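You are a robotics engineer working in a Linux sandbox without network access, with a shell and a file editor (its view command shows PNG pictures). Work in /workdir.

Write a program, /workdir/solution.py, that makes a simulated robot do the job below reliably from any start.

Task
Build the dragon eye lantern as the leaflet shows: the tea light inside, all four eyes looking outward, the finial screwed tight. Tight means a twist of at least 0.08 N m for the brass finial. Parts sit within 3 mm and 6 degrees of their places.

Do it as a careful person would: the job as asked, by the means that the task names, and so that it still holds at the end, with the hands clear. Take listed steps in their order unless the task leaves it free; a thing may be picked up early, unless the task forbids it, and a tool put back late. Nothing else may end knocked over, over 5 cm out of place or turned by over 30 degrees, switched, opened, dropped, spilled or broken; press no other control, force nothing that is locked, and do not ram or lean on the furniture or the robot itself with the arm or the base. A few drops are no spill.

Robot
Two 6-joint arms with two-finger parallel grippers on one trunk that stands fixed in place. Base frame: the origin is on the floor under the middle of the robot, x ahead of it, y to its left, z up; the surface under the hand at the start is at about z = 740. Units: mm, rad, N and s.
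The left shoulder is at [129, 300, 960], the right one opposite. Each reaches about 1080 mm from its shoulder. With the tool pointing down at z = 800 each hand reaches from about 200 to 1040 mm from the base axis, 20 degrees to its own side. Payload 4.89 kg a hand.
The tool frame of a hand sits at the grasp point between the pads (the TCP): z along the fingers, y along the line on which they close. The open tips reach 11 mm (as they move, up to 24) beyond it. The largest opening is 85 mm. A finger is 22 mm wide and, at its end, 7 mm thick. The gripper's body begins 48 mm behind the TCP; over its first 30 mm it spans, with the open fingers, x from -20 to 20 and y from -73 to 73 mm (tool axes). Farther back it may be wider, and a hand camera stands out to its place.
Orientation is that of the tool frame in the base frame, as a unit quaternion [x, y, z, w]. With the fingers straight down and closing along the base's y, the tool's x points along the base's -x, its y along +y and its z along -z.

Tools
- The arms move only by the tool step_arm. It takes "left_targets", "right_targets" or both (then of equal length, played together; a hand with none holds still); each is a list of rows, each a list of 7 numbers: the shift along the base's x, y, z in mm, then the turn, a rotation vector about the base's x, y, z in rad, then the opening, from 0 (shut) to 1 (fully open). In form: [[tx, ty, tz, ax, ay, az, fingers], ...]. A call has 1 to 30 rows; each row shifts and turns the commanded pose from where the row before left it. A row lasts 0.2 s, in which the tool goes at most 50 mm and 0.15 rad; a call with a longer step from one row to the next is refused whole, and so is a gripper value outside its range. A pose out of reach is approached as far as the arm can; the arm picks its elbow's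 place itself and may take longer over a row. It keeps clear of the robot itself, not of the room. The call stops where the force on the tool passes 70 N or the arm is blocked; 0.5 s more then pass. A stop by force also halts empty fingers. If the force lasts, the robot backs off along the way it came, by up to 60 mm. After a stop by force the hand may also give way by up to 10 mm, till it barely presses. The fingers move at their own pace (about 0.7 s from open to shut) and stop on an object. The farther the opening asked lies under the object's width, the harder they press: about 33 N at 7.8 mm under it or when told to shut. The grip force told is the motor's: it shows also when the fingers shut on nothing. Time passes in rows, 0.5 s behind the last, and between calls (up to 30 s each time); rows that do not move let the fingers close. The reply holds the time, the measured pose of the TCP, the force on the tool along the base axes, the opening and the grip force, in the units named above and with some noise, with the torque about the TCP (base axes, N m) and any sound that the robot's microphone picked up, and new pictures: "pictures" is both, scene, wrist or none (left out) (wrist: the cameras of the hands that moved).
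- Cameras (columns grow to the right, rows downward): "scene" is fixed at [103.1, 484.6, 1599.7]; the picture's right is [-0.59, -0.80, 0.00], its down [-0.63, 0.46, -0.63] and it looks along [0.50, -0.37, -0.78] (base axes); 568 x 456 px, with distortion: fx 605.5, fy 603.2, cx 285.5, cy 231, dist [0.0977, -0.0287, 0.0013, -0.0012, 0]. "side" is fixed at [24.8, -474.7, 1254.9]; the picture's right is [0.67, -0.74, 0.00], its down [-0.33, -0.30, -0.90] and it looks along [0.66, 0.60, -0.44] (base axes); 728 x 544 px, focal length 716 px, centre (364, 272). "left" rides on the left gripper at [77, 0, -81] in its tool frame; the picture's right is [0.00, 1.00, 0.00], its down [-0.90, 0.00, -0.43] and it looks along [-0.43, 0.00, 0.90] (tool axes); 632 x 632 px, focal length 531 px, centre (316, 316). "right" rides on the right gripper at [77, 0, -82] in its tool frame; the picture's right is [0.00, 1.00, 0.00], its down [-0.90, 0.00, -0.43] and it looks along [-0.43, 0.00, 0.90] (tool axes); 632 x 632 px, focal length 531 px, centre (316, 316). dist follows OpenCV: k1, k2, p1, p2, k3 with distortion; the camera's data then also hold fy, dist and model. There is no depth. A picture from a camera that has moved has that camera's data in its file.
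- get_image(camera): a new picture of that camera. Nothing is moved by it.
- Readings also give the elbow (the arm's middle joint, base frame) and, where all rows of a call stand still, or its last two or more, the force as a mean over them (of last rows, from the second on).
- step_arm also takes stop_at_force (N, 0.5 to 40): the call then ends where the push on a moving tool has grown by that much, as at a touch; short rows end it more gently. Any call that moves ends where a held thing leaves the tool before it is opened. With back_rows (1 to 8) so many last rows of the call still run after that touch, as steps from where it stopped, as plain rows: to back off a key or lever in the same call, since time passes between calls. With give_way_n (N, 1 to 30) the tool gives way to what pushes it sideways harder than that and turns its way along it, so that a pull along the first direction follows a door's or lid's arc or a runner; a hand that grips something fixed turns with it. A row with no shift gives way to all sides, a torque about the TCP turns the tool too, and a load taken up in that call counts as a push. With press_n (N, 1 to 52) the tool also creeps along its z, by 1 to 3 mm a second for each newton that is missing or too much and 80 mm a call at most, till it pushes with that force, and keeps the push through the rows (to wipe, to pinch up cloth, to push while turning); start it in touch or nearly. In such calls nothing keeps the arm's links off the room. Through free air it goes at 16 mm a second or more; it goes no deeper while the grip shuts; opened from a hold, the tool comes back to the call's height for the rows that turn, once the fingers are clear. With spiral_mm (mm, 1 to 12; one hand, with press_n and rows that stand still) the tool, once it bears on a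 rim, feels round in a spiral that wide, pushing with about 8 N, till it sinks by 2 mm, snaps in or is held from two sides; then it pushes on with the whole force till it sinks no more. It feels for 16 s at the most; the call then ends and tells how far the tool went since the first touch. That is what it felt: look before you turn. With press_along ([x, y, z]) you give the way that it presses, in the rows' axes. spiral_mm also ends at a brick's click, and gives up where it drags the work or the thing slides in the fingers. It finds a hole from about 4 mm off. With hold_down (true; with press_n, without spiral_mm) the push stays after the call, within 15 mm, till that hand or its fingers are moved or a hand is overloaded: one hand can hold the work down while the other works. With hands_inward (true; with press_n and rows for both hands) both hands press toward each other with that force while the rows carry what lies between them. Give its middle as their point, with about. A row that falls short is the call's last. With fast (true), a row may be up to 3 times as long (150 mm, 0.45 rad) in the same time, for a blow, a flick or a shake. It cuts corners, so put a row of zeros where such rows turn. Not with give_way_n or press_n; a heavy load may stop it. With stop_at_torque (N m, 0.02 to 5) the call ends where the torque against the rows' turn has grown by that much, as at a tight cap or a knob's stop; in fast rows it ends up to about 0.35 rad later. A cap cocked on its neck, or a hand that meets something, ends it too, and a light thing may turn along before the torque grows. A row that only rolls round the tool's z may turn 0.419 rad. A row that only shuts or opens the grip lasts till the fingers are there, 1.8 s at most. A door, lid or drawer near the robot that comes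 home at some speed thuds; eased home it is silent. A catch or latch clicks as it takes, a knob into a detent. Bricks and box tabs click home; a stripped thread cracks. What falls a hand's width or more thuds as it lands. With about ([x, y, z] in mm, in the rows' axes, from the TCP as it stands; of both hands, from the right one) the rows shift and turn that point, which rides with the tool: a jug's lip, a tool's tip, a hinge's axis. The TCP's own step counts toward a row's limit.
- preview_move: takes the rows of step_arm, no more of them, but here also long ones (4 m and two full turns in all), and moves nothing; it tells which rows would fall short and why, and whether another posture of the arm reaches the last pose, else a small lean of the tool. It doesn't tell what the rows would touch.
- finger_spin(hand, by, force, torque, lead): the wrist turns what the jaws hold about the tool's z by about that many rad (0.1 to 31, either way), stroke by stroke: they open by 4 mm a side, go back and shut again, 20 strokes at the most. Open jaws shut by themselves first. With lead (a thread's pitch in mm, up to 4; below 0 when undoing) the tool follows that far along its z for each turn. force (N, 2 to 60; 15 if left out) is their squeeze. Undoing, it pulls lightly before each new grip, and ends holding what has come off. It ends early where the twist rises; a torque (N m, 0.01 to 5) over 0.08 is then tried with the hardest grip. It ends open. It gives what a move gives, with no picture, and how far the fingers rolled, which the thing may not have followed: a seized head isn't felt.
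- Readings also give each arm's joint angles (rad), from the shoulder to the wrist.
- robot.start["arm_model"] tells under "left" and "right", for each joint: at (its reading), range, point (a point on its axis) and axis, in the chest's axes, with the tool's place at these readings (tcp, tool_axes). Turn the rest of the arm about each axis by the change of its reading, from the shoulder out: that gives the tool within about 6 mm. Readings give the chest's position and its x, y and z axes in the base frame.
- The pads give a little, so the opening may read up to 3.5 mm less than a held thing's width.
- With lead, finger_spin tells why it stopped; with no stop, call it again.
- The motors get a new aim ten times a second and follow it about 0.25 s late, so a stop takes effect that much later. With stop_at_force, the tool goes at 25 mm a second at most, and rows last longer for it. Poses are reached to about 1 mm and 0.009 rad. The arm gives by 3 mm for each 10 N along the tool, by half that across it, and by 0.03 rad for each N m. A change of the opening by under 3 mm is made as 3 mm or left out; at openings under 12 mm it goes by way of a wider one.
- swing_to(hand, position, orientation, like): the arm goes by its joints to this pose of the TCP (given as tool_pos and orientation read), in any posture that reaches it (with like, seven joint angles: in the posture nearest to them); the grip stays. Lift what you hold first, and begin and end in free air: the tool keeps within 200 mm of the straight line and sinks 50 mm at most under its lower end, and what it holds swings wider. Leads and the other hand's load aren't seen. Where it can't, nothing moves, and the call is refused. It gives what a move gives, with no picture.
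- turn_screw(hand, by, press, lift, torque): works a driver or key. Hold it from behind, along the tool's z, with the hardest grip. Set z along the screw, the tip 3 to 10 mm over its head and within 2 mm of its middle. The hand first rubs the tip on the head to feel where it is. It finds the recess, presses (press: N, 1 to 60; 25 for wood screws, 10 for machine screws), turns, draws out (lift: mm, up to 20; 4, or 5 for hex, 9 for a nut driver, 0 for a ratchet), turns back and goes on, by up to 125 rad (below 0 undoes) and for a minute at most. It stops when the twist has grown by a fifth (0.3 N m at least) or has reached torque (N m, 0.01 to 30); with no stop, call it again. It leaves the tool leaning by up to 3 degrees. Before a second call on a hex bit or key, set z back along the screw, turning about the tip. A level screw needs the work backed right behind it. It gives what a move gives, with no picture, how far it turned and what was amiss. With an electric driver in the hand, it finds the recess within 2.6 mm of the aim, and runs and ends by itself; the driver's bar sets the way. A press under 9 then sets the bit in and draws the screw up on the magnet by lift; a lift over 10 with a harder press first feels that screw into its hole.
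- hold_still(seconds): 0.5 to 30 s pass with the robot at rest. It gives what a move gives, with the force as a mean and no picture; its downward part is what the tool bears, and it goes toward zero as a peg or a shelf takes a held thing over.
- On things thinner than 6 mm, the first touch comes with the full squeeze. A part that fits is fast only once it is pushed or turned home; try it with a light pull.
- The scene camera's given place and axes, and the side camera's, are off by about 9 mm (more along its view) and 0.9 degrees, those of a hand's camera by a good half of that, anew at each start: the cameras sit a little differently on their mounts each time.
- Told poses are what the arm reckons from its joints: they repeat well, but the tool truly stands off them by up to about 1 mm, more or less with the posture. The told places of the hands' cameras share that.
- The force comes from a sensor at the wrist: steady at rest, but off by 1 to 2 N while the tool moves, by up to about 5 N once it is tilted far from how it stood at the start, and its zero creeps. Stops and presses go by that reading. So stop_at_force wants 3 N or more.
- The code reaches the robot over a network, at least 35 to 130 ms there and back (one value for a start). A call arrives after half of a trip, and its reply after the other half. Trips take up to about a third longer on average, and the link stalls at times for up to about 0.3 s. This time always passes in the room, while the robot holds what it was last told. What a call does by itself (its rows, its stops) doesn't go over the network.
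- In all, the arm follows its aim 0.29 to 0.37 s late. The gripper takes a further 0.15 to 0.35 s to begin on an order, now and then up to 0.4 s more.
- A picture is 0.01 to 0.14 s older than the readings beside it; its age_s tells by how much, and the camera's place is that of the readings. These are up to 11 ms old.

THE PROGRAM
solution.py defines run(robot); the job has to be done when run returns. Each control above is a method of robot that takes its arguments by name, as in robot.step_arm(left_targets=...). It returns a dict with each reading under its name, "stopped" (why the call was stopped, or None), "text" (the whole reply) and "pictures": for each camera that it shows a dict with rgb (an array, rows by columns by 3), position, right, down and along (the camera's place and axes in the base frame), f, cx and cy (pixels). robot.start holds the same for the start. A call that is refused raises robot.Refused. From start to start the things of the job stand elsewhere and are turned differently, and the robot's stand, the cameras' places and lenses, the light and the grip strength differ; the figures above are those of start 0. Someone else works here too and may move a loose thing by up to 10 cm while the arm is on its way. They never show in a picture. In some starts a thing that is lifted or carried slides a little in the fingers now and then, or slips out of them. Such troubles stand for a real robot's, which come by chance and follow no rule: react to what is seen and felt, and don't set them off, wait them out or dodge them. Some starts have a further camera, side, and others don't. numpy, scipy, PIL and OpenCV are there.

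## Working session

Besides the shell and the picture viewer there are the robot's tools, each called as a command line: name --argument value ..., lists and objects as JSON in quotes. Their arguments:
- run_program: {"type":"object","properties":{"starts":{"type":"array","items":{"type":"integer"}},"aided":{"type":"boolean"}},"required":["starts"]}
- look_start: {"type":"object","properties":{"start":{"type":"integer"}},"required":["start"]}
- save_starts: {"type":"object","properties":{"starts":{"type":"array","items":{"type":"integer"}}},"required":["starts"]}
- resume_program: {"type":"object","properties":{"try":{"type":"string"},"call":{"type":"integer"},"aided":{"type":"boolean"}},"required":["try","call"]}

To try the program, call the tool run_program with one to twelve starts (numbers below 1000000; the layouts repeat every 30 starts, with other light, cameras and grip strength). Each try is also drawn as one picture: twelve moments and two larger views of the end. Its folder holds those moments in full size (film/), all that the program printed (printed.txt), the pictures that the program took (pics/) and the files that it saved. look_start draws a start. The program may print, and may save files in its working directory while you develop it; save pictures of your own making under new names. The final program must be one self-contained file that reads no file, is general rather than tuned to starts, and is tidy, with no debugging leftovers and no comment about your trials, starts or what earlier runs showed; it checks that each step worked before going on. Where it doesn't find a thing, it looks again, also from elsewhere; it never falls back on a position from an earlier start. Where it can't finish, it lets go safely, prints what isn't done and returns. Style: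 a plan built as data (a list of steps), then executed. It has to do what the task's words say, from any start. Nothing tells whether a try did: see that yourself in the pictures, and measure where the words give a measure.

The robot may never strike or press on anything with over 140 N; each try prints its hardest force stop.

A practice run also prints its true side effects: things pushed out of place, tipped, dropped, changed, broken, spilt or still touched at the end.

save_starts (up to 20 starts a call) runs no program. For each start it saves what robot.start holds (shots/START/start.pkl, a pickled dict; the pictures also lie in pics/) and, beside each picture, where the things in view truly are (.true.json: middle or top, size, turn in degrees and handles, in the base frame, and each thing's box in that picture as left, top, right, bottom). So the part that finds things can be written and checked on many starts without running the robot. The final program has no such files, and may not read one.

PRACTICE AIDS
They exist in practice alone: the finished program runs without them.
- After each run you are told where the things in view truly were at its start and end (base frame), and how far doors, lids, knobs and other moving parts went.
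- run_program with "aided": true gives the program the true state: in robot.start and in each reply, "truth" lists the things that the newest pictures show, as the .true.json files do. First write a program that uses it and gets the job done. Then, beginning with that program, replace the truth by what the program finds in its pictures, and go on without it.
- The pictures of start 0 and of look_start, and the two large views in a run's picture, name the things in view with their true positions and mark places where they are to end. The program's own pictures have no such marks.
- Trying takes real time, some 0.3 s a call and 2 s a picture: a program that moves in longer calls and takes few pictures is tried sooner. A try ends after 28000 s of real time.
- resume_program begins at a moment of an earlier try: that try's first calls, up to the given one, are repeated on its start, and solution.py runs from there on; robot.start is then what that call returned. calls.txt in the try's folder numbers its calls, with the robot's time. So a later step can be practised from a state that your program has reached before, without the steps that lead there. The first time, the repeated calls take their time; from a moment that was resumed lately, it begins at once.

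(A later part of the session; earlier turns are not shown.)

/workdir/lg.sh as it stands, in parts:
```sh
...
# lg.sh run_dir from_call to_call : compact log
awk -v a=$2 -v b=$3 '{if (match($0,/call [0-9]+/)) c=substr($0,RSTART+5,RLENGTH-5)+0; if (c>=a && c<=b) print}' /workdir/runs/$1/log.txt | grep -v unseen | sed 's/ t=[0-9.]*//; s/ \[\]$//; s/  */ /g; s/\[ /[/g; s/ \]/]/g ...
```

run_program --starts '[40,41,42,43,44,45,46,47]' --aided true

```text
start 40: the program ran to its end; ended at 626 s after 181 calls; force stops 0; side effects: lantern light on the floor; picture: runs/033_start40/film.png
truly, at the start (base frame, mm): lantern base middle [613.0, 219.0, 754.0], turned -54.0 degrees; electric tea light middle [441.0, 83.0, 761.0], turned -114.0 degrees; grooved post middle [508.0, 86.0, 802.0], turned -93.0 degrees; eye pane middle [422.0, 400.0, 793.0], turned -82.0 degrees; grooved post middle [555.0, 84.0, 802.0], turned -93.0 degrees; eye pane middle [471.0, 407.0, 793.0], turned -82.0 degrees; grooved post middle [603.0, 82.0, 802.0], turned -93.0 degrees; eye pane middle [521.0, 414.0, 793.0], turned -82.0 degrees; grooved post middle [651.0, 79.0, 802.0], turned -93.0 degrees; eye pane middle [570.0, 421.0, 793.0], turned -82.0 degrees; lantern roof middle [588.0, -46.0, 772.0], turned 28.0 degrees; brass finial middle [460.0, 505.0, 755.0], turned -91.0 degrees; pane holder middle [502.0, 411.0, 753.0], turned -82.0 degrees; post holder middle [579.0, 83.0, 753.0], turned -93.0 degrees; leaflet middle [842.0, 116.0, 873.0], turned -81.0 degrees; spacer pillar middle [530.0, -265.0, 776.0], turned -90.0 degrees
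truly, at the end (base frame, mm): lantern base middle [613.0, 219.0, 754.0], turned -54.0 degrees; grooved post middle [507.0, 86.0, 802.0], turned -96.0 degrees; eye pane middle [422.0, 400.0, 793.0], turned -82.0 degrees; grooved post middle [555.0, 84.0, 802.0], turned -93.0 degrees; eye pane middle [471.0, 407.0, 793.0], turned -82.0 degrees; grooved post middle [603.0, 82.0, 802.0], turned -93.0 degrees; eye pane middle [521.0, 414.0, 793.0], turned -82.0 degrees; grooved post middle [651.0, 79.0, 802.0], turned -93.0 degrees; eye pane middle [570.0, 421.0, 793.0], turned -82.0 degrees; lantern roof middle [588.0, -46.0, 772.0], turned 28.0 degrees; brass finial middle [460.0, 505.0, 755.0], turned -91.0 degrees; post holder middle [579.0, 83.0, 753.0], turned -93.0 degrees; thick washer middle [478.0, -394.0, 759.0], turned -90.0 degrees; bridge bar middle [425.0, -570.0, 744.0], turned -88.0 degrees; centring pin middle [530.0, -385.0, 768.0], turned -90.0 degrees; thick washer middle [478.0, -348.0, 759.0], turned -90.0 degrees
(test drop of the tea light)
Trouble: the tea light slipped out of the fingers.
Trouble: the camera cannot be brought into place.
Trouble: the camera cannot be brought into place.
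Trouble: the camera cannot be brought into place.
Trouble: the camera cannot be brought into place.
Trouble: the tea light is not where it should be.
Trouble: the tea light is nowhere to be seen.
Trouble: the camera cannot be brought into place.
Not done: tea light, post, pane, roof, finial

start 41: the program ran to its end; ended at 1016 s after 262 calls; force stops 0; side effects: none; picture: runs/033_start41/film.png
truly, at the start (base frame, mm): lantern base middle [648.0, 247.0, 754.0], turned 131.0 degrees; electric tea light middle [518.0, -122.0, 761.0], turned -38.0 degrees; grooved post middle [581.0, 53.0, 802.0], turned -104.0 degrees; eye pane middle [481.0, 428.0, 793.0], turned -85.0 degrees; grooved post middle [627.0, 42.0, 802.0], turned -104.0 degrees; eye pane middle [531.0, 432.0, 793.0], turned -85.0 degrees; grooved post middle [674.0, 30.0, 802.0], turned -104.0 degrees; eye pane middle [581.0, 436.0, 793.0], turned -85.0 degrees; grooved post middle [721.0, 19.0, 802.0], turned -104.0 degrees; eye pane middle [631.0, 440.0, 793.0], turned -85.0 degrees; lantern roof middle [629.0, -102.0, 772.0], turned -80.0 degrees; brass finial middle [801.0, 197.0, 755.0], turned -110.0 degrees; post holder middle [651.0, 36.0, 753.0], turned -104.0 degrees; nylon bush middle [578.0, -256.0, 761.0], turned -90.0 degrees; spacer pillar middle [630.0, -265.0, 776.0], turned -90.0 degrees; pane holder middle [561.0, 434.0, 753.0], turned -85.0 degrees
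truly, at the end (base frame, mm): lantern base middle [648.0, 247.0, 754.0], turned 131.0 degrees; electric tea light middle [579.0, 54.0, 873.0], turned -41.0 degrees; grooved post middle [581.0, 53.0, 802.0], turned -104.0 degrees; eye pane middle [481.0, 428.0, 793.0], turned -85.0 degrees; grooved post middle [627.0, 42.0, 802.0], turned -104.0 degrees; eye pane middle [531.0, 432.0, 793.0], turned -85.0 degrees; grooved post middle [674.0, 30.0, 802.0], turned -104.0 degrees; eye pane middle [581.0, 436.0, 793.0], turned -85.0 degrees; grooved post middle [721.0, 19.0, 802.0], turned -104.0 degrees; eye pane middle [631.0, 440.0, 793.0], turned -85.0 degrees; lantern roof middle [629.0, -102.0, 772.0], turned -80.0 degrees; brass finial middle [801.0, 197.0, 755.0], turned -110.0 degrees; pane holder middle [561.0, 434.0, 753.0], turned -85.0 degrees; bridge bar middle [525.0, -570.0, 744.0], turned -88.0 degrees; thick washer middle [578.0, -394.0, 759.0], turned -90.0 degrees; thick washer middle [578.0, -348.0, 759.0], turned -90.0 degrees
(test drop of the tea light)
Trouble: the tea light slipped out of the fingers.
Trouble: the camera cannot be brought into place.
Trouble: the arm stopped: a pose is out of reach.
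Trouble: the camera cannot be brought into place.
Trouble: the camera cannot be brought into place.
Trouble: the arm stopped: a pose is out of reach.
Trouble: the tea light is nowhere to be seen.
Trouble: the tea light is nowhere to be seen.
Not done: tea light, post, pane, roof, finial

start 42: the program ran to its end; ended at 942 s after 439 calls; force stops 0; side effects: none; picture: runs/033_start42/film.png
truly, at the start (base frame, mm): lantern base middle [677.0, 143.0, 754.0], turned -2.0 degrees; electric tea light middle [584.0, -56.0, 761.0], turned 14.0 degrees; grooved post middle [667.0, 26.0, 802.0], turned -121.0 degrees; eye pane middle [611.0, 305.0, 793.0], turned -83.0 degrees; grooved post middle [708.0, 1.0, 802.0], turned -121.0 degrees; eye pane middle [661.0, 311.0, 793.0], turned -83.0 degrees; grooved post middle [749.0, -24.0, 802.0], turned -121.0 degrees; eye pane middle [711.0, 318.0, 793.0], turned -83.0 degrees; grooved post middle [790.0, -49.0, 802.0], turned -121.0 degrees; eye pane middle [760.0, 324.0, 793.0], turned -83.0 degrees; lantern roof middle [784.0, -193.0, 772.0], turned 161.0 degrees; brass finial middle [831.0, 339.0, 755.0], turned 158.0 degrees; post holder middle [729.0, -11.0, 753.0], turned -121.0 degrees; pane holder middle [691.0, 315.0, 753.0], turned -83.0 degrees; nylon bush middle [628.0, -356.0, 761.0], turned -90.0 degrees; spacer pillar middle [680.0, -365.0, 776.0], turned -90.0 degrees
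truly, at the end (base frame, mm): lantern base middle [677.0, 143.0, 754.0], turned -2.0 degrees; grooved post middle [721.0, 183.0, 802.0], turned -92.0 degrees; eye pane middle [676.0, 97.0, 809.0], turned -2.0 degrees; grooved post middle [637.0, 186.0, 802.0], turned -92.0 degrees; grooved post middle [717.0, 99.0, 802.0], turned -92.0 degrees; eye pane middle [631.0, 144.0, 809.0], turned -93.0 degrees; grooved post middle [633.0, 102.0, 802.0], turned -92.0 degrees; eye pane middle [723.0, 141.0, 809.0], turned 87.0 degrees; lantern roof middle [677.0, 143.0, 877.0], turned 177.0 degrees; brass finial middle [677.0, 143.0, 914.0], turned 155.0 degrees; post holder middle [729.0, -11.0, 753.0], turned -121.0 degrees; pane holder middle [692.0, 315.0, 753.0], turned -83.0 degrees; leaflet middle [1017.0, 134.0, 873.0], turned -106.0 degrees; thick washer middle [628.0, -494.0, 759.0], turned -90.0 degrees; thick washer middle [628.0, -448.0, 759.0], turned -90.0 degrees; nylon bush middle [628.0, -402.0, 761.0], turned -90.0 degrees
(test drop of the roof)
Trouble: the roof slipped out of the fingers.
The lantern is built; the finial took a twist of 0.20 N m.

start 43: the program ran to its end; ended at 926 s after 425 calls; force stops 0; side effects: none; picture: runs/033_start43/film.png
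truly, at the start (base frame, mm): lantern base middle [596.0, 119.0, 754.0], turned -84.0 degrees; electric tea light middle [572.0, -167.0, 761.0], turned 74.0 degrees; grooved post middle [581.0, -28.0, 802.0], turned -94.0 degrees; eye pane middle [557.0, 354.0, 793.0], turned -101.0 degrees; grooved post middle [629.0, -32.0, 802.0], turned -94.0 degrees; eye pane middle [607.0, 344.0, 793.0], turned -101.0 degrees; grooved post middle [677.0, -35.0, 802.0], turned -94.0 degrees; eye pane middle [656.0, 335.0, 793.0], turned -101.0 degrees; grooved post middle [725.0, -39.0, 802.0], turned -94.0 degrees; eye pane middle [705.0, 325.0, 793.0], turned -101.0 degrees; lantern roof middle [810.0, -167.0, 772.0], turned -1.0 degrees; brass finial middle [712.0, 197.0, 755.0], turned 105.0 degrees; post holder middle [653.0, -34.0, 753.0], turned -94.0 degrees; pane holder middle [637.0, 338.0, 753.0], turned -101.0 degrees; nylon bush middle [578.0, -356.0, 761.0], turned -90.0 degrees; spacer pillar middle [630.0, -365.0, 776.0], turned -90.0 degrees
truly, at the end (base frame, mm): lantern base middle [595.0, 119.0, 754.0], turned -87.0 degrees; grooved post middle [635.0, 163.0, 802.0], turned -87.0 degrees; grooved post middle [552.0, 159.0, 802.0], turned -88.0 degrees; eye pane middle [598.0, 73.0, 809.0], turned 3.0 degrees; grooved post middle [639.0, 79.0, 802.0], turned -88.0 degrees; eye pane middle [641.0, 120.0, 809.0], turned 93.0 degrees; grooved post middle [555.0, 75.0, 802.0], turned -88.0 degrees; eye pane middle [550.0, 117.0, 809.0], turned -87.0 degrees; lantern roof middle [595.0, 118.0, 877.0], turned 93.0 degrees; brass finial middle [595.0, 118.0, 914.0], turned 99.0 degrees; post holder middle [653.0, -34.0, 753.0], turned -94.0 degrees;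 leaflet middle [879.0, 194.0, 873.0], turned -94.0 degrees; pane holder middle [635.0, 339.0, 753.0], turned -101.0 degrees; thick washer middle [578.0, -494.0, 759.0], turned -90.0 degrees; thick washer middle [578.0, -448.0, 759.0], turned -90.0 degrees; nylon bush middle [578.0, -402.0, 761.0], turned -90.0 degrees
(test drop of the pane)
Trouble: the pane slipped out of the fingers.
The lantern is built; the finial took a twist of 0.18 N m.

start 44: the program ran to its end; ended at 1448 s after 658 calls; force stops 0; side effects: none; picture: runs/033_start44/film.png
truly, at the start (base frame, mm): lantern base middle [644.0, 214.0, 754.0], turned -177.0 degrees; electric tea light middle [503.0, 225.0, 761.0], turned 38.0 degrees; grooved post middle [534.0, 66.0, 802.0], turned -96.0 degrees; eye pane middle [473.0, 397.0, 793.0], turned -65.0 degrees; grooved post middle [582.0, 61.0, 802.0], turned -96.0 degrees; eye pane middle [518.0, 418.0, 793.0], turned -65.0 degrees; grooved post middle [630.0, 56.0, 802.0], turned -96.0 degrees; eye pane middle [563.0, 439.0, 793.0], turned -65.0 degrees; grooved post middle [677.0, 51.0, 802.0], turned -96.0 degrees; eye pane middle [608.0, 461.0, 793.0], turned -65.0 degrees; lantern roof middle [523.0, -109.0, 772.0], turned 56.0 degrees; brass finial middle [461.0, 298.0, 755.0], turned -49.0 degrees; post holder middle [606.0, 59.0, 753.0], turned -96.0 degrees; pane holder middle [546.0, 431.0, 753.0], turned -65.0 degrees; leaflet middle [858.0, 295.0, 873.0], turned -99.0 degrees
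truly, at the end (base frame, mm): lantern base middle [644.0, 214.0, 754.0], turned -177.0 degrees; eye pane middle [647.0, 168.0, 809.0], turned 3.0 degrees; grooved post middle [600.0, 254.0, 802.0], turned 3.0 degrees; grooved post middle [688.0, 174.0, 802.0], turned -87.0 degrees; eye pane middle [598.0, 212.0, 809.0], turned -87.0 degrees; grooved post middle [604.0, 170.0, 802.0], turned -177.0 degrees; lantern roof middle [644.0, 214.0, 877.0], turned 92.0 degrees; brass finial middle [644.0, 214.0, 914.0], turned -73.0 degrees; leaflet middle [858.0, 295.0, 873.0], turned -99.0 degrees; post holder middle [606.0, 59.0, 753.0], turned -96.0 degrees; thick washer middle [478.0, -394.0, 759.0], turned -90.0 degrees; bridge bar middle [425.0, -570.0, 744.0], turned -88.0 degrees; centring pin middle [530.0, -385.0, 768.0], turned -90.0 degrees; pane holder middle [546.0, 431.0, 753.0], turned -65.0 degrees; thick washer middle [478.0, -348.0, 759.0], turned -90.0 degrees; spacer pillar middle [530.0, -325.0, 776.0], turned -90.0 degrees
(test drop of the tea light)
Trouble: the tea light slipped out of the fingers.
(test drop of the post)
Trouble: the post slipped out of the fingers.
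Trouble: the post slipped out of the fingers.
Trouble: the post does not go in.
(test drop of the pane)
Trouble: the pane slipped out of the fingers.
(test drop of the finial)
Trouble: the finial slipped out of the fingers.
Trouble: the finial slipped out of the fingers.
The lantern is built; the finial took a twist of 0.18 N m.

start 45: the program ran to its end; ended at 1285 s after 344 calls; force stops 0; side effects: none; picture: runs/033_start45/film.png
truly, at the start (base frame, mm): lantern base middle [577.0, 102.0, 754.0], turned 69.0 degrees; electric tea light middle [469.0, -158.0, 761.0], turned 133.0 degrees; grooved post middle [457.0, -76.0, 802.0], turned -70.0 degrees; eye pane middle [578.0, 314.0, 793.0], turned -79.0 degrees; grooved post middle [502.0, -60.0, 802.0], turned -70.0 degrees; eye pane middle [627.0, 323.0, 793.0], turned -79.0 degrees; grooved post middle [547.0, -43.0, 802.0], turned -70.0 degrees; eye pane middle [676.0, 333.0, 793.0], turned -79.0 degrees; grooved post middle [592.0, -26.0, 802.0], turned -70.0 degrees; eye pane middle [725.0, 342.0, 793.0], turned -79.0 degrees; lantern roof middle [664.0, -195.0, 772.0], turned 94.0 degrees; brass finial middle [463.0, 249.0, 755.0], turned -2.0 degrees; post holder middle [525.0, -51.0, 753.0], turned -70.0 degrees; pane holder middle [657.0, 329.0, 753.0], turned -79.0 degrees; spacer pillar middle [580.0, -365.0, 776.0], turned -90.0 degrees; nylon bush middle [528.0, -356.0, 761.0], turned -90.0 degrees
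truly, at the end (base frame, mm): lantern base middle [577.0, 102.0, 754.0], turned 69.0 degrees; electric tea light middle [577.0, 102.0, 773.0], turned -169.0 degrees; grooved post middle [461.0, -83.0, 802.0], turned -70.0 degrees; eye pane middle [578.0, 314.0, 793.0], turned -79.0 degrees; grooved post middle [502.0, -60.0, 802.0], turned -70.0 degrees; eye pane middle [627.0, 323.0, 793.0], turned -79.0 degrees; grooved post middle [547.0, -43.0, 802.0], turned -70.0 degrees; eye pane middle [676.0, 333.0, 793.0], turned -79.0 degrees; grooved post middle [592.0, -27.0, 802.0], turned -70.0 degrees; eye pane middle [725.0, 342.0, 793.0], turned -79.0 degrees; lantern roof middle [664.0, -195.0, 772.0], turned 94.0 degrees; post holder middle [525.0, -52.0, 753.0], turned -70.0 degrees; nylon bush middle [528.0, -356.0, 761.0], turned -90.0 degrees; spacer pillar middle [580.0, -365.0, 776.0], turned -90.0 degrees; nylon bush middle [528.0, -402.0, 761.0], turned -90.0 degrees; puppet eyeball middle [657.0, -380.0, 767.0], turned -90.0 degrees
(test drop of the tea light)
Trouble: the tea light slipped out of the fingers.
(test drop of the post)
Trouble: the post slipped out of the fingers.
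Trouble: the post is nowhere to be seen.
Trouble: the post slipped out of the fingers.
Trouble: the post slipped out of the fingers.
Trouble: the post slipped out of the fingers.
Trouble: the post slipped out of the fingers.
Trouble: the post slipped out of the fingers.
Trouble: the post is not where it should be.
Not done: post, pane, roof, finial

start 46: the program ran to its end; ended at 1725 s after 635 calls; force stops 0; side effects: none; picture: runs/033_start46/film.png
truly, at the start (base frame, mm): lantern base middle [568.0, 141.0, 754.0], turned -5.0 degrees; electric tea light middle [401.0, 38.0, 761.0], turned -49.0 degrees; grooved post middle [528.0, -31.0, 802.0], turned -69.0 degrees; eye pane middle [458.0, 380.0, 793.0], turned -104.0 degrees; grooved post middle [573.0, -13.0, 802.0], turned -69.0 degrees; eye pane middle [506.0, 368.0, 793.0], turned -104.0 degrees; grooved post middle [618.0, 4.0, 802.0], turned -69.0 degrees; eye pane middle [555.0, 356.0, 793.0], turned -104.0 degrees; grooved post middle [662.0, 22.0, 802.0], turned -69.0 degrees; eye pane middle [603.0, 344.0, 793.0], turned -104.0 degrees; lantern roof middle [516.0, -178.0, 772.0], turned 11.0 degrees; brass finial middle [441.0, 116.0, 755.0], turned -23.0 degrees; post holder middle [595.0, -5.0, 753.0], turned -69.0 degrees; pane holder middle [536.0, 361.0, 753.0], turned -104.0 degrees; spacer pillar middle [530.0, -315.0, 776.0], turned -90.0 degrees; nylon bush middle [478.0, -306.0, 761.0], turned -90.0 degrees
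truly, at the end (base frame, mm): lantern base middle [568.0, 141.0, 754.0], turned -5.0 degrees; grooved post middle [613.0, 178.0, 802.0], turned -95.0 degrees; eye pane middle [572.0, 186.0, 809.0], turned 174.0 degrees; grooved post middle [530.0, 186.0, 802.0], turned -96.0 degrees; eye pane middle [522.0, 145.0, 809.0], turned -95.0 degrees; grooved post middle [522.0, 102.0, 802.0], turned -96.0 degrees; eye pane middle [563.0, 95.0, 809.0], turned -5.0 degrees; grooved post middle [606.0, 95.0, 802.0], turned -96.0 degrees; lantern roof middle [568.0, 140.0, 877.0], turned 84.0 degrees; brass finial middle [568.0, 140.0, 914.0], turned 113.0 degrees; post holder middle [595.0, -4.0, 753.0], turned -69.0 degrees; thick washer middle [478.0, -444.0, 759.0], turned -90.0 degrees; thick washer middle [478.0, -398.0, 759.0], turned -90.0 degrees; centring pin middle [530.0, -435.0, 768.0], turned -90.0 degrees; pane holder middle [535.0, 361.0, 753.0], turned -105.0 degrees; leaflet middle [864.0, 251.0, 873.0], turned -84.0 degrees
(test drop of the tea light)
Trouble: the tea light slipped out of the fingers.
(test drop of the post)
Trouble: the post slipped out of the fingers.
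Trouble: the post is nowhere to be seen.
Trouble: the post is nowhere to be seen.
(test drop of the pane)
Trouble: the pane slipped out of the fingers.
Trouble: the pane is not where it should be.
(test drop of the roof)
Trouble: the roof slipped out of the fingers.
(test drop of the finial)
Trouble: the finial slipped out of the fingers.
The lantern is built; the finial took a twist of 0.17 N m.

start 47: the program ran to its end; ended at 1291 s after 557 calls; force stops 0; side effects: none; picture: runs/033_start47/film.png
truly, at the start (base frame, mm): lantern base middle [652.0, 129.0, 754.0], turned -63.0 degrees; electric tea light middle [636.0, -108.0, 761.0], turned 131.0 degrees; grooved post middle [513.0, -18.0, 802.0], turned -88.0 degrees; eye pane middle [531.0, 312.0, 793.0], turned -63.0 degrees; grooved post middle [561.0, -17.0, 802.0], turned -88.0 degrees; eye pane middle [575.0, 335.0, 793.0], turned -63.0 degrees; grooved post middle [609.0, -15.0, 802.0], turned -88.0 degrees; eye pane middle [620.0, 358.0, 793.0], turned -63.0 degrees; grooved post middle [657.0, -14.0, 802.0], turned -88.0 degrees; eye pane middle [664.0, 380.0, 793.0], turned -63.0 degrees; lantern roof middle [633.0, -228.0, 772.0], turned -113.0 degrees; brass finial middle [755.0, 350.0, 755.0], turned 86.0 degrees; pane holder middle [602.0, 349.0, 753.0], turned -63.0 degrees; post holder middle [585.0, -16.0, 753.0], turned -88.0 degrees; leaflet middle [889.0, 82.0, 873.0], turned -78.0 degrees; spacer pillar middle [580.0, -365.0, 776.0], turned -90.0 degrees
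truly, at the end (base frame, mm): lantern base middle [652.0, 129.0, 754.0], turned -63.0 degrees; grooved post middle [595.0, 147.0, 802.0], turned 118.0 degrees; eye pane middle [673.0, 88.0, 809.0], turned 28.0 degrees; eye pane middle [611.0, 107.0, 809.0], turned -62.0 degrees; grooved post middle [634.0, 72.0, 802.0], turned -153.0 degrees; grooved post middle [709.0, 111.0, 802.0], turned -62.0 degrees; lantern roof middle [652.0, 129.0, 876.0], turned -63.0 degrees; brass finial middle [652.0, 129.0, 914.0], turned 117.0 degrees; leaflet middle [889.0, 82.0, 873.0], turned -78.0 degrees; post holder middle [585.0, -16.0, 753.0], turned -88.0 degrees; pane holder middle [602.0, 349.0, 753.0], turned -63.0 degrees; thick washer middle [528.0, -494.0, 759.0], turned -90.0 degrees; thick washer middle [528.0, -448.0, 759.0], turned -90.0 degrees; nylon bush middle [528.0, -402.0, 761.0], turned -90.0 degrees; centring pin middle [580.0, -485.0, 768.0], turned -90.0 degrees; spacer pillar middle [580.0, -425.0, 776.0], turned -90.0 degrees
(test drop of the tea light)
Trouble: the tea light slipped out of the fingers.
Trouble: the tea light is not where it should be.
(test drop of the post)
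Trouble: the post slipped out of the fingers.
Trouble: the post is not where it should be.
(test drop of the pane)
Trouble: the pane slipped out of the fingers.
(test drop of the roof)
Trouble: the roof slipped out of the fingers.
(test drop of the finial)
Trouble: the finial slipped out of the fingers.
The lantern is built; the finial took a twist of 0.18 N m.
```

```bash
cd /workdir; f(){ sed 's/ t=[0-9.]*//; s/  */ /g; s/\[ /[/g; s/ \]/]/g' | cut -c1-${1:-170}; }; echo 41; grep -A24 DROP runs/033_start41/log.txt | grep -v "look\|grip" | f | head -20; grep "MOVE" runs/033_start4*/log.txt | f 260; echo 45; grep -A400 "DROP post" runs/033_start45/log.txt | grep -E "DROP|spot|seated|PICK|grip [0-9]|TROU|fit post |feel" | f | head -40
```

```text
41
DROP tea light at 0.48 [580.78 53.91 868.29] rot [-0. 0.13 -13.33]
TROUBLE the tea light slipped out of the fingers n142 e0.91 t0.91 c0.77
FIND tea light
 seated tea light False None
 candidates tea light ['0.02 [566. 62. 740.] 0', '0.00 [587. -90. 740.] 0', '0.00 [627. 204. 740.] 0', '0.00 [633. -90. 740.] 0']
 candidates tea light ['0.20 [573. 67. 774.] 139', '0.20 [558. 49. 768.] 87', '0.19 [550. 60. 771.] 90', '0.16 [566. 49. 768.] 100']
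 candidates tea light ['0.59 [431. -84. 804.] 134', '0.51 [416. -91. 787.] 91', '0.48 [415. -90. 793.] 103', '0.24 [428. -89. 786.] 134']
 candidates tea light ['0.78 [444. -77. 823.] 86', '0.70 [438. -85. 807.] 82', '0.61 [421. -82. 817.] 92', '0.55 [422. -81. 823.] 91']
 candidates tea light ['0.49 [560. 51. 877.] 87', '0.48 [585. 52. 870.] 123', '0.42 [573. 45. 877.] 123', '0.38 [572. 46. 881.] 131']
 spot tea light False n242 e0.40 t0.38 c0.80 BAD [580.88 53.91 869.49] rot [-0. 0.13 -13.33]
 candidates tea light ['0.77 [864. -377. 777.] 139', '0.74 [353. -311. 763.] 88', '0.74 [353. 585. 764.] 126', '0.72 [361. -316. 768.] 124']
TROUBLE the camera cannot be brought into place n242 e0.40 t0.38 c0.80 BAD
FIND tea light
runs/033_start41/log.txt: MOVE off [5.12 10.52 4.1] [-3.7 1.35 0.37] call 92 p=[322.7 -382.7 998.4] F=[1.6 7.2 0.5] M=[-1.07 0.21 0.14] w=45.5 gf=0.1 stop=None []
runs/033_start41/log.txt: MOVE off [8.51 17.71 6.8] [-5.46 2.1 0.28] call 182 p=[328.3 -385.4 1001.1] F=[3.4 8.5 -0.3] M=[-1.23 0.45 0.11] w=45.5 gf=0.0 stop=None []
runs/033_start44/log.txt: MOVE off [0.78 0.01 0.29] [0.06 0.05 0.04] call 177 p=[678.9 52.2 957.3] F=[0.1 0.3 -0.3] M=[-0.04 0.01 -0.01] w=7.5 gf=0.1 stop=row 4 : the held thing left the tool []
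runs/033_start44/log.txt: MOVE off [0.82 0.3 -0.55] [0.09 0.03 -0.12] call 495 p=[462.9 299. 785.4] F=[0.3 0.7 0.] M=[-0.09 0.07 0.01] w=17.7 gf=0.0 stop=row 6 : the held thing left the tool []
runs/033_start46/log.txt: MOVE off [-2.44 1.61 0.42] [-0. -0.2 -0.16] call 189 p=[342.4 435.6 1030.3] F=[0. 0.9 -0.4] M=[-0.14 0.02 -0.01] w=24.0 gf=0.1 stop=None []
runs/033_start46/log.txt: MOVE off [-0.42 2.24 0.22] [-0.28 0.03 0.07] call 191 p=[345. 374.7 1030.1] F=[-0.7 -0.5 -0.6] M=[0.09 -0.01 -0.04] w=24.0 gf=0.1 stop=None []
runs/033_start46/log.txt: MOVE off [-2.3 0.6 0.8] [0. 0.23 0.23] call 202 p=[447.7 400.6 1080.8] F=[-0.6 -0.5 0.4] M=[0.08 -0.1 0.] w=24.0 gf=0.0 stop=None []
runs/033_start47/log.txt: MOVE off [2.06 -1.26 -1.64] [0.18 0.07 -0.21] call 182 p=[678.9 171.8 953.7] F=[0.4 -0.5 0.9] M=[-0.03 -0.03 0.01] w=15.8 gf=30.0 stop=None []
45
DROP post at 0.01 [457.79 -74.76 868.41] rot [-0.3 0.11 20.16]
 grip 26 call 86 p=[458.1 -74.6 957.5] F=[0.2 0.2 0.] M=[-0.02 0.02 -0.01] w=26.4 gf=0.1 stop=None []
 grip 7.0 call 88 p=[458.1 -74.6 957.5] F=[0.6 0.3 -0.2] M=[-0.04 0.07 0.01] w=6.8 gf=0.0 stop=None []
TROUBLE the post slipped out of the fingers n237 e0.92 t0.84 c0.99
 grip 24 call 90 p=[458.1 -74.6 957.5] F=[0.3 0.2 -0.2] M=[-0.02 0.03 0.] w=23.6 gf=0.1 stop=None []
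 seated post False None
 spot post False n771 e0.31 t0.37 c0.98 BAD [457.79 -74.76 868.41] rot [-0.3 0.11 20.16]
 seated post False None
 spot post False n206 e0.29 t0.28 c0.69 BAD [457.79 -74.76 868.41] rot [-0.3 0.11 20.16]
 seated post False None
 spot post False n471 e0.35 t0.44 c0.93 BAD [457.79 -74.76 868.41] rot [-0.3 0.11 20.16]
TROUBLE the post is nowhere to be seen n471 e0.35 t0.44 c0.93 BAD
 seated post False None
 spot post False n806 e0.32 t0.37 c0.96 BAD [457.79 -74.76 868.41] rot [-0.3 0.11 20.16]
 seated post False None
 spot post False n0 e0.00 t0.00 c0.00 unseen [457.79 -74.76 868.41] rot [-0.3 0.11 20.16]
 seated post False None
 fit post n455 e0.67 t0.61 c0.98 [0.01 0.01 -0.04] [0.07 0.01 0.01]
 spot post True n455 e0.67 t0.61 c0.98 [356.11 357.52 854.24] rot [63.3 -9.58 5.6]
PICK post [356.11 357.52 854.24] rot [63.3 -9.58 5.6] grip [-3.81 0. 90.32] rot [0. -17.19 0.]
 fit post n489 e0.62 t0.51 c0.65 [0.8 0.23 0.55] [-0.29 0.22 0.03]
 grip 7.0 call 154 p=[349.5 278.4 896.9] F=[-2.4 0.4 2.6] M=[-0.24 -0.16 -0.24] w=7.2 gf=0.1 stop=None []
TROUBLE the post slipped out of the fingers n489 e0.62 t0.51 c0.65
 grip 24 call 155 p=[349.5 278.4 896.9] F=[-2. 0.1 2.8] M=[-0.22 -0.12 -0.18] w=24.4 gf=0.1 stop=None []
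 seated post False None
 spot post False n664 e0.23 t0.25 c0.98 BAD [357.31 357.72 854.81] rot [55.49 41.16 -74.3]
 seated post False None
 spot post False n251 e0.44 t0.45 c0.65 [357.31 357.72 854.81] rot [55.49 41.16 -74.3]
 seated post False None
 fit post n431 e0.67 t0.60 c1.00 [0.03 -0.37 -0.16] [0.12 0.02 0.03]
 spot post True n431 e0.67 t0.60 c1.00 [357.85 358.21 847.53] rot [91.25 -8.32 8.06]
PICK post [357.85 358.21 847.53] rot [91.25 -8.32 8.06] grip [-11.48 0. 89.6] rot [0. -44.69 0.]
 fit post n583 e0.63 t0.56 c0.54 [0.26 -0.15 -0.08] [0.28 0.05 0.09]
 grip 7.0 call 190 p=[356.9 266.9 855.7] F=[-2.2 -0.8 3.] M=[-0.17 -0.13 -0.19] w=6.8 gf=0.0 stop=None []
TROUBLE the post slipped out of the fingers n583 e0.63 t0.56 c0.54
 grip 24 call 191 p=[356.9 266.9 855.7] F=[-2. -0.4 3.3] M=[-0.24 -0.11 -0.18] w=23.6 gf=0.1 stop=None []
 seated post False None
 spot post False n948 e0.23 t0.24 c0.96 BAD [358.59 358.05 847.45] rot [75.18 62.68 -60.54]
 seated post False None
 spot post False n150 e0.52 t0.47 c0.94 [358.59 358.05 847.45] rot [75.18 62.68 -60.54]
```

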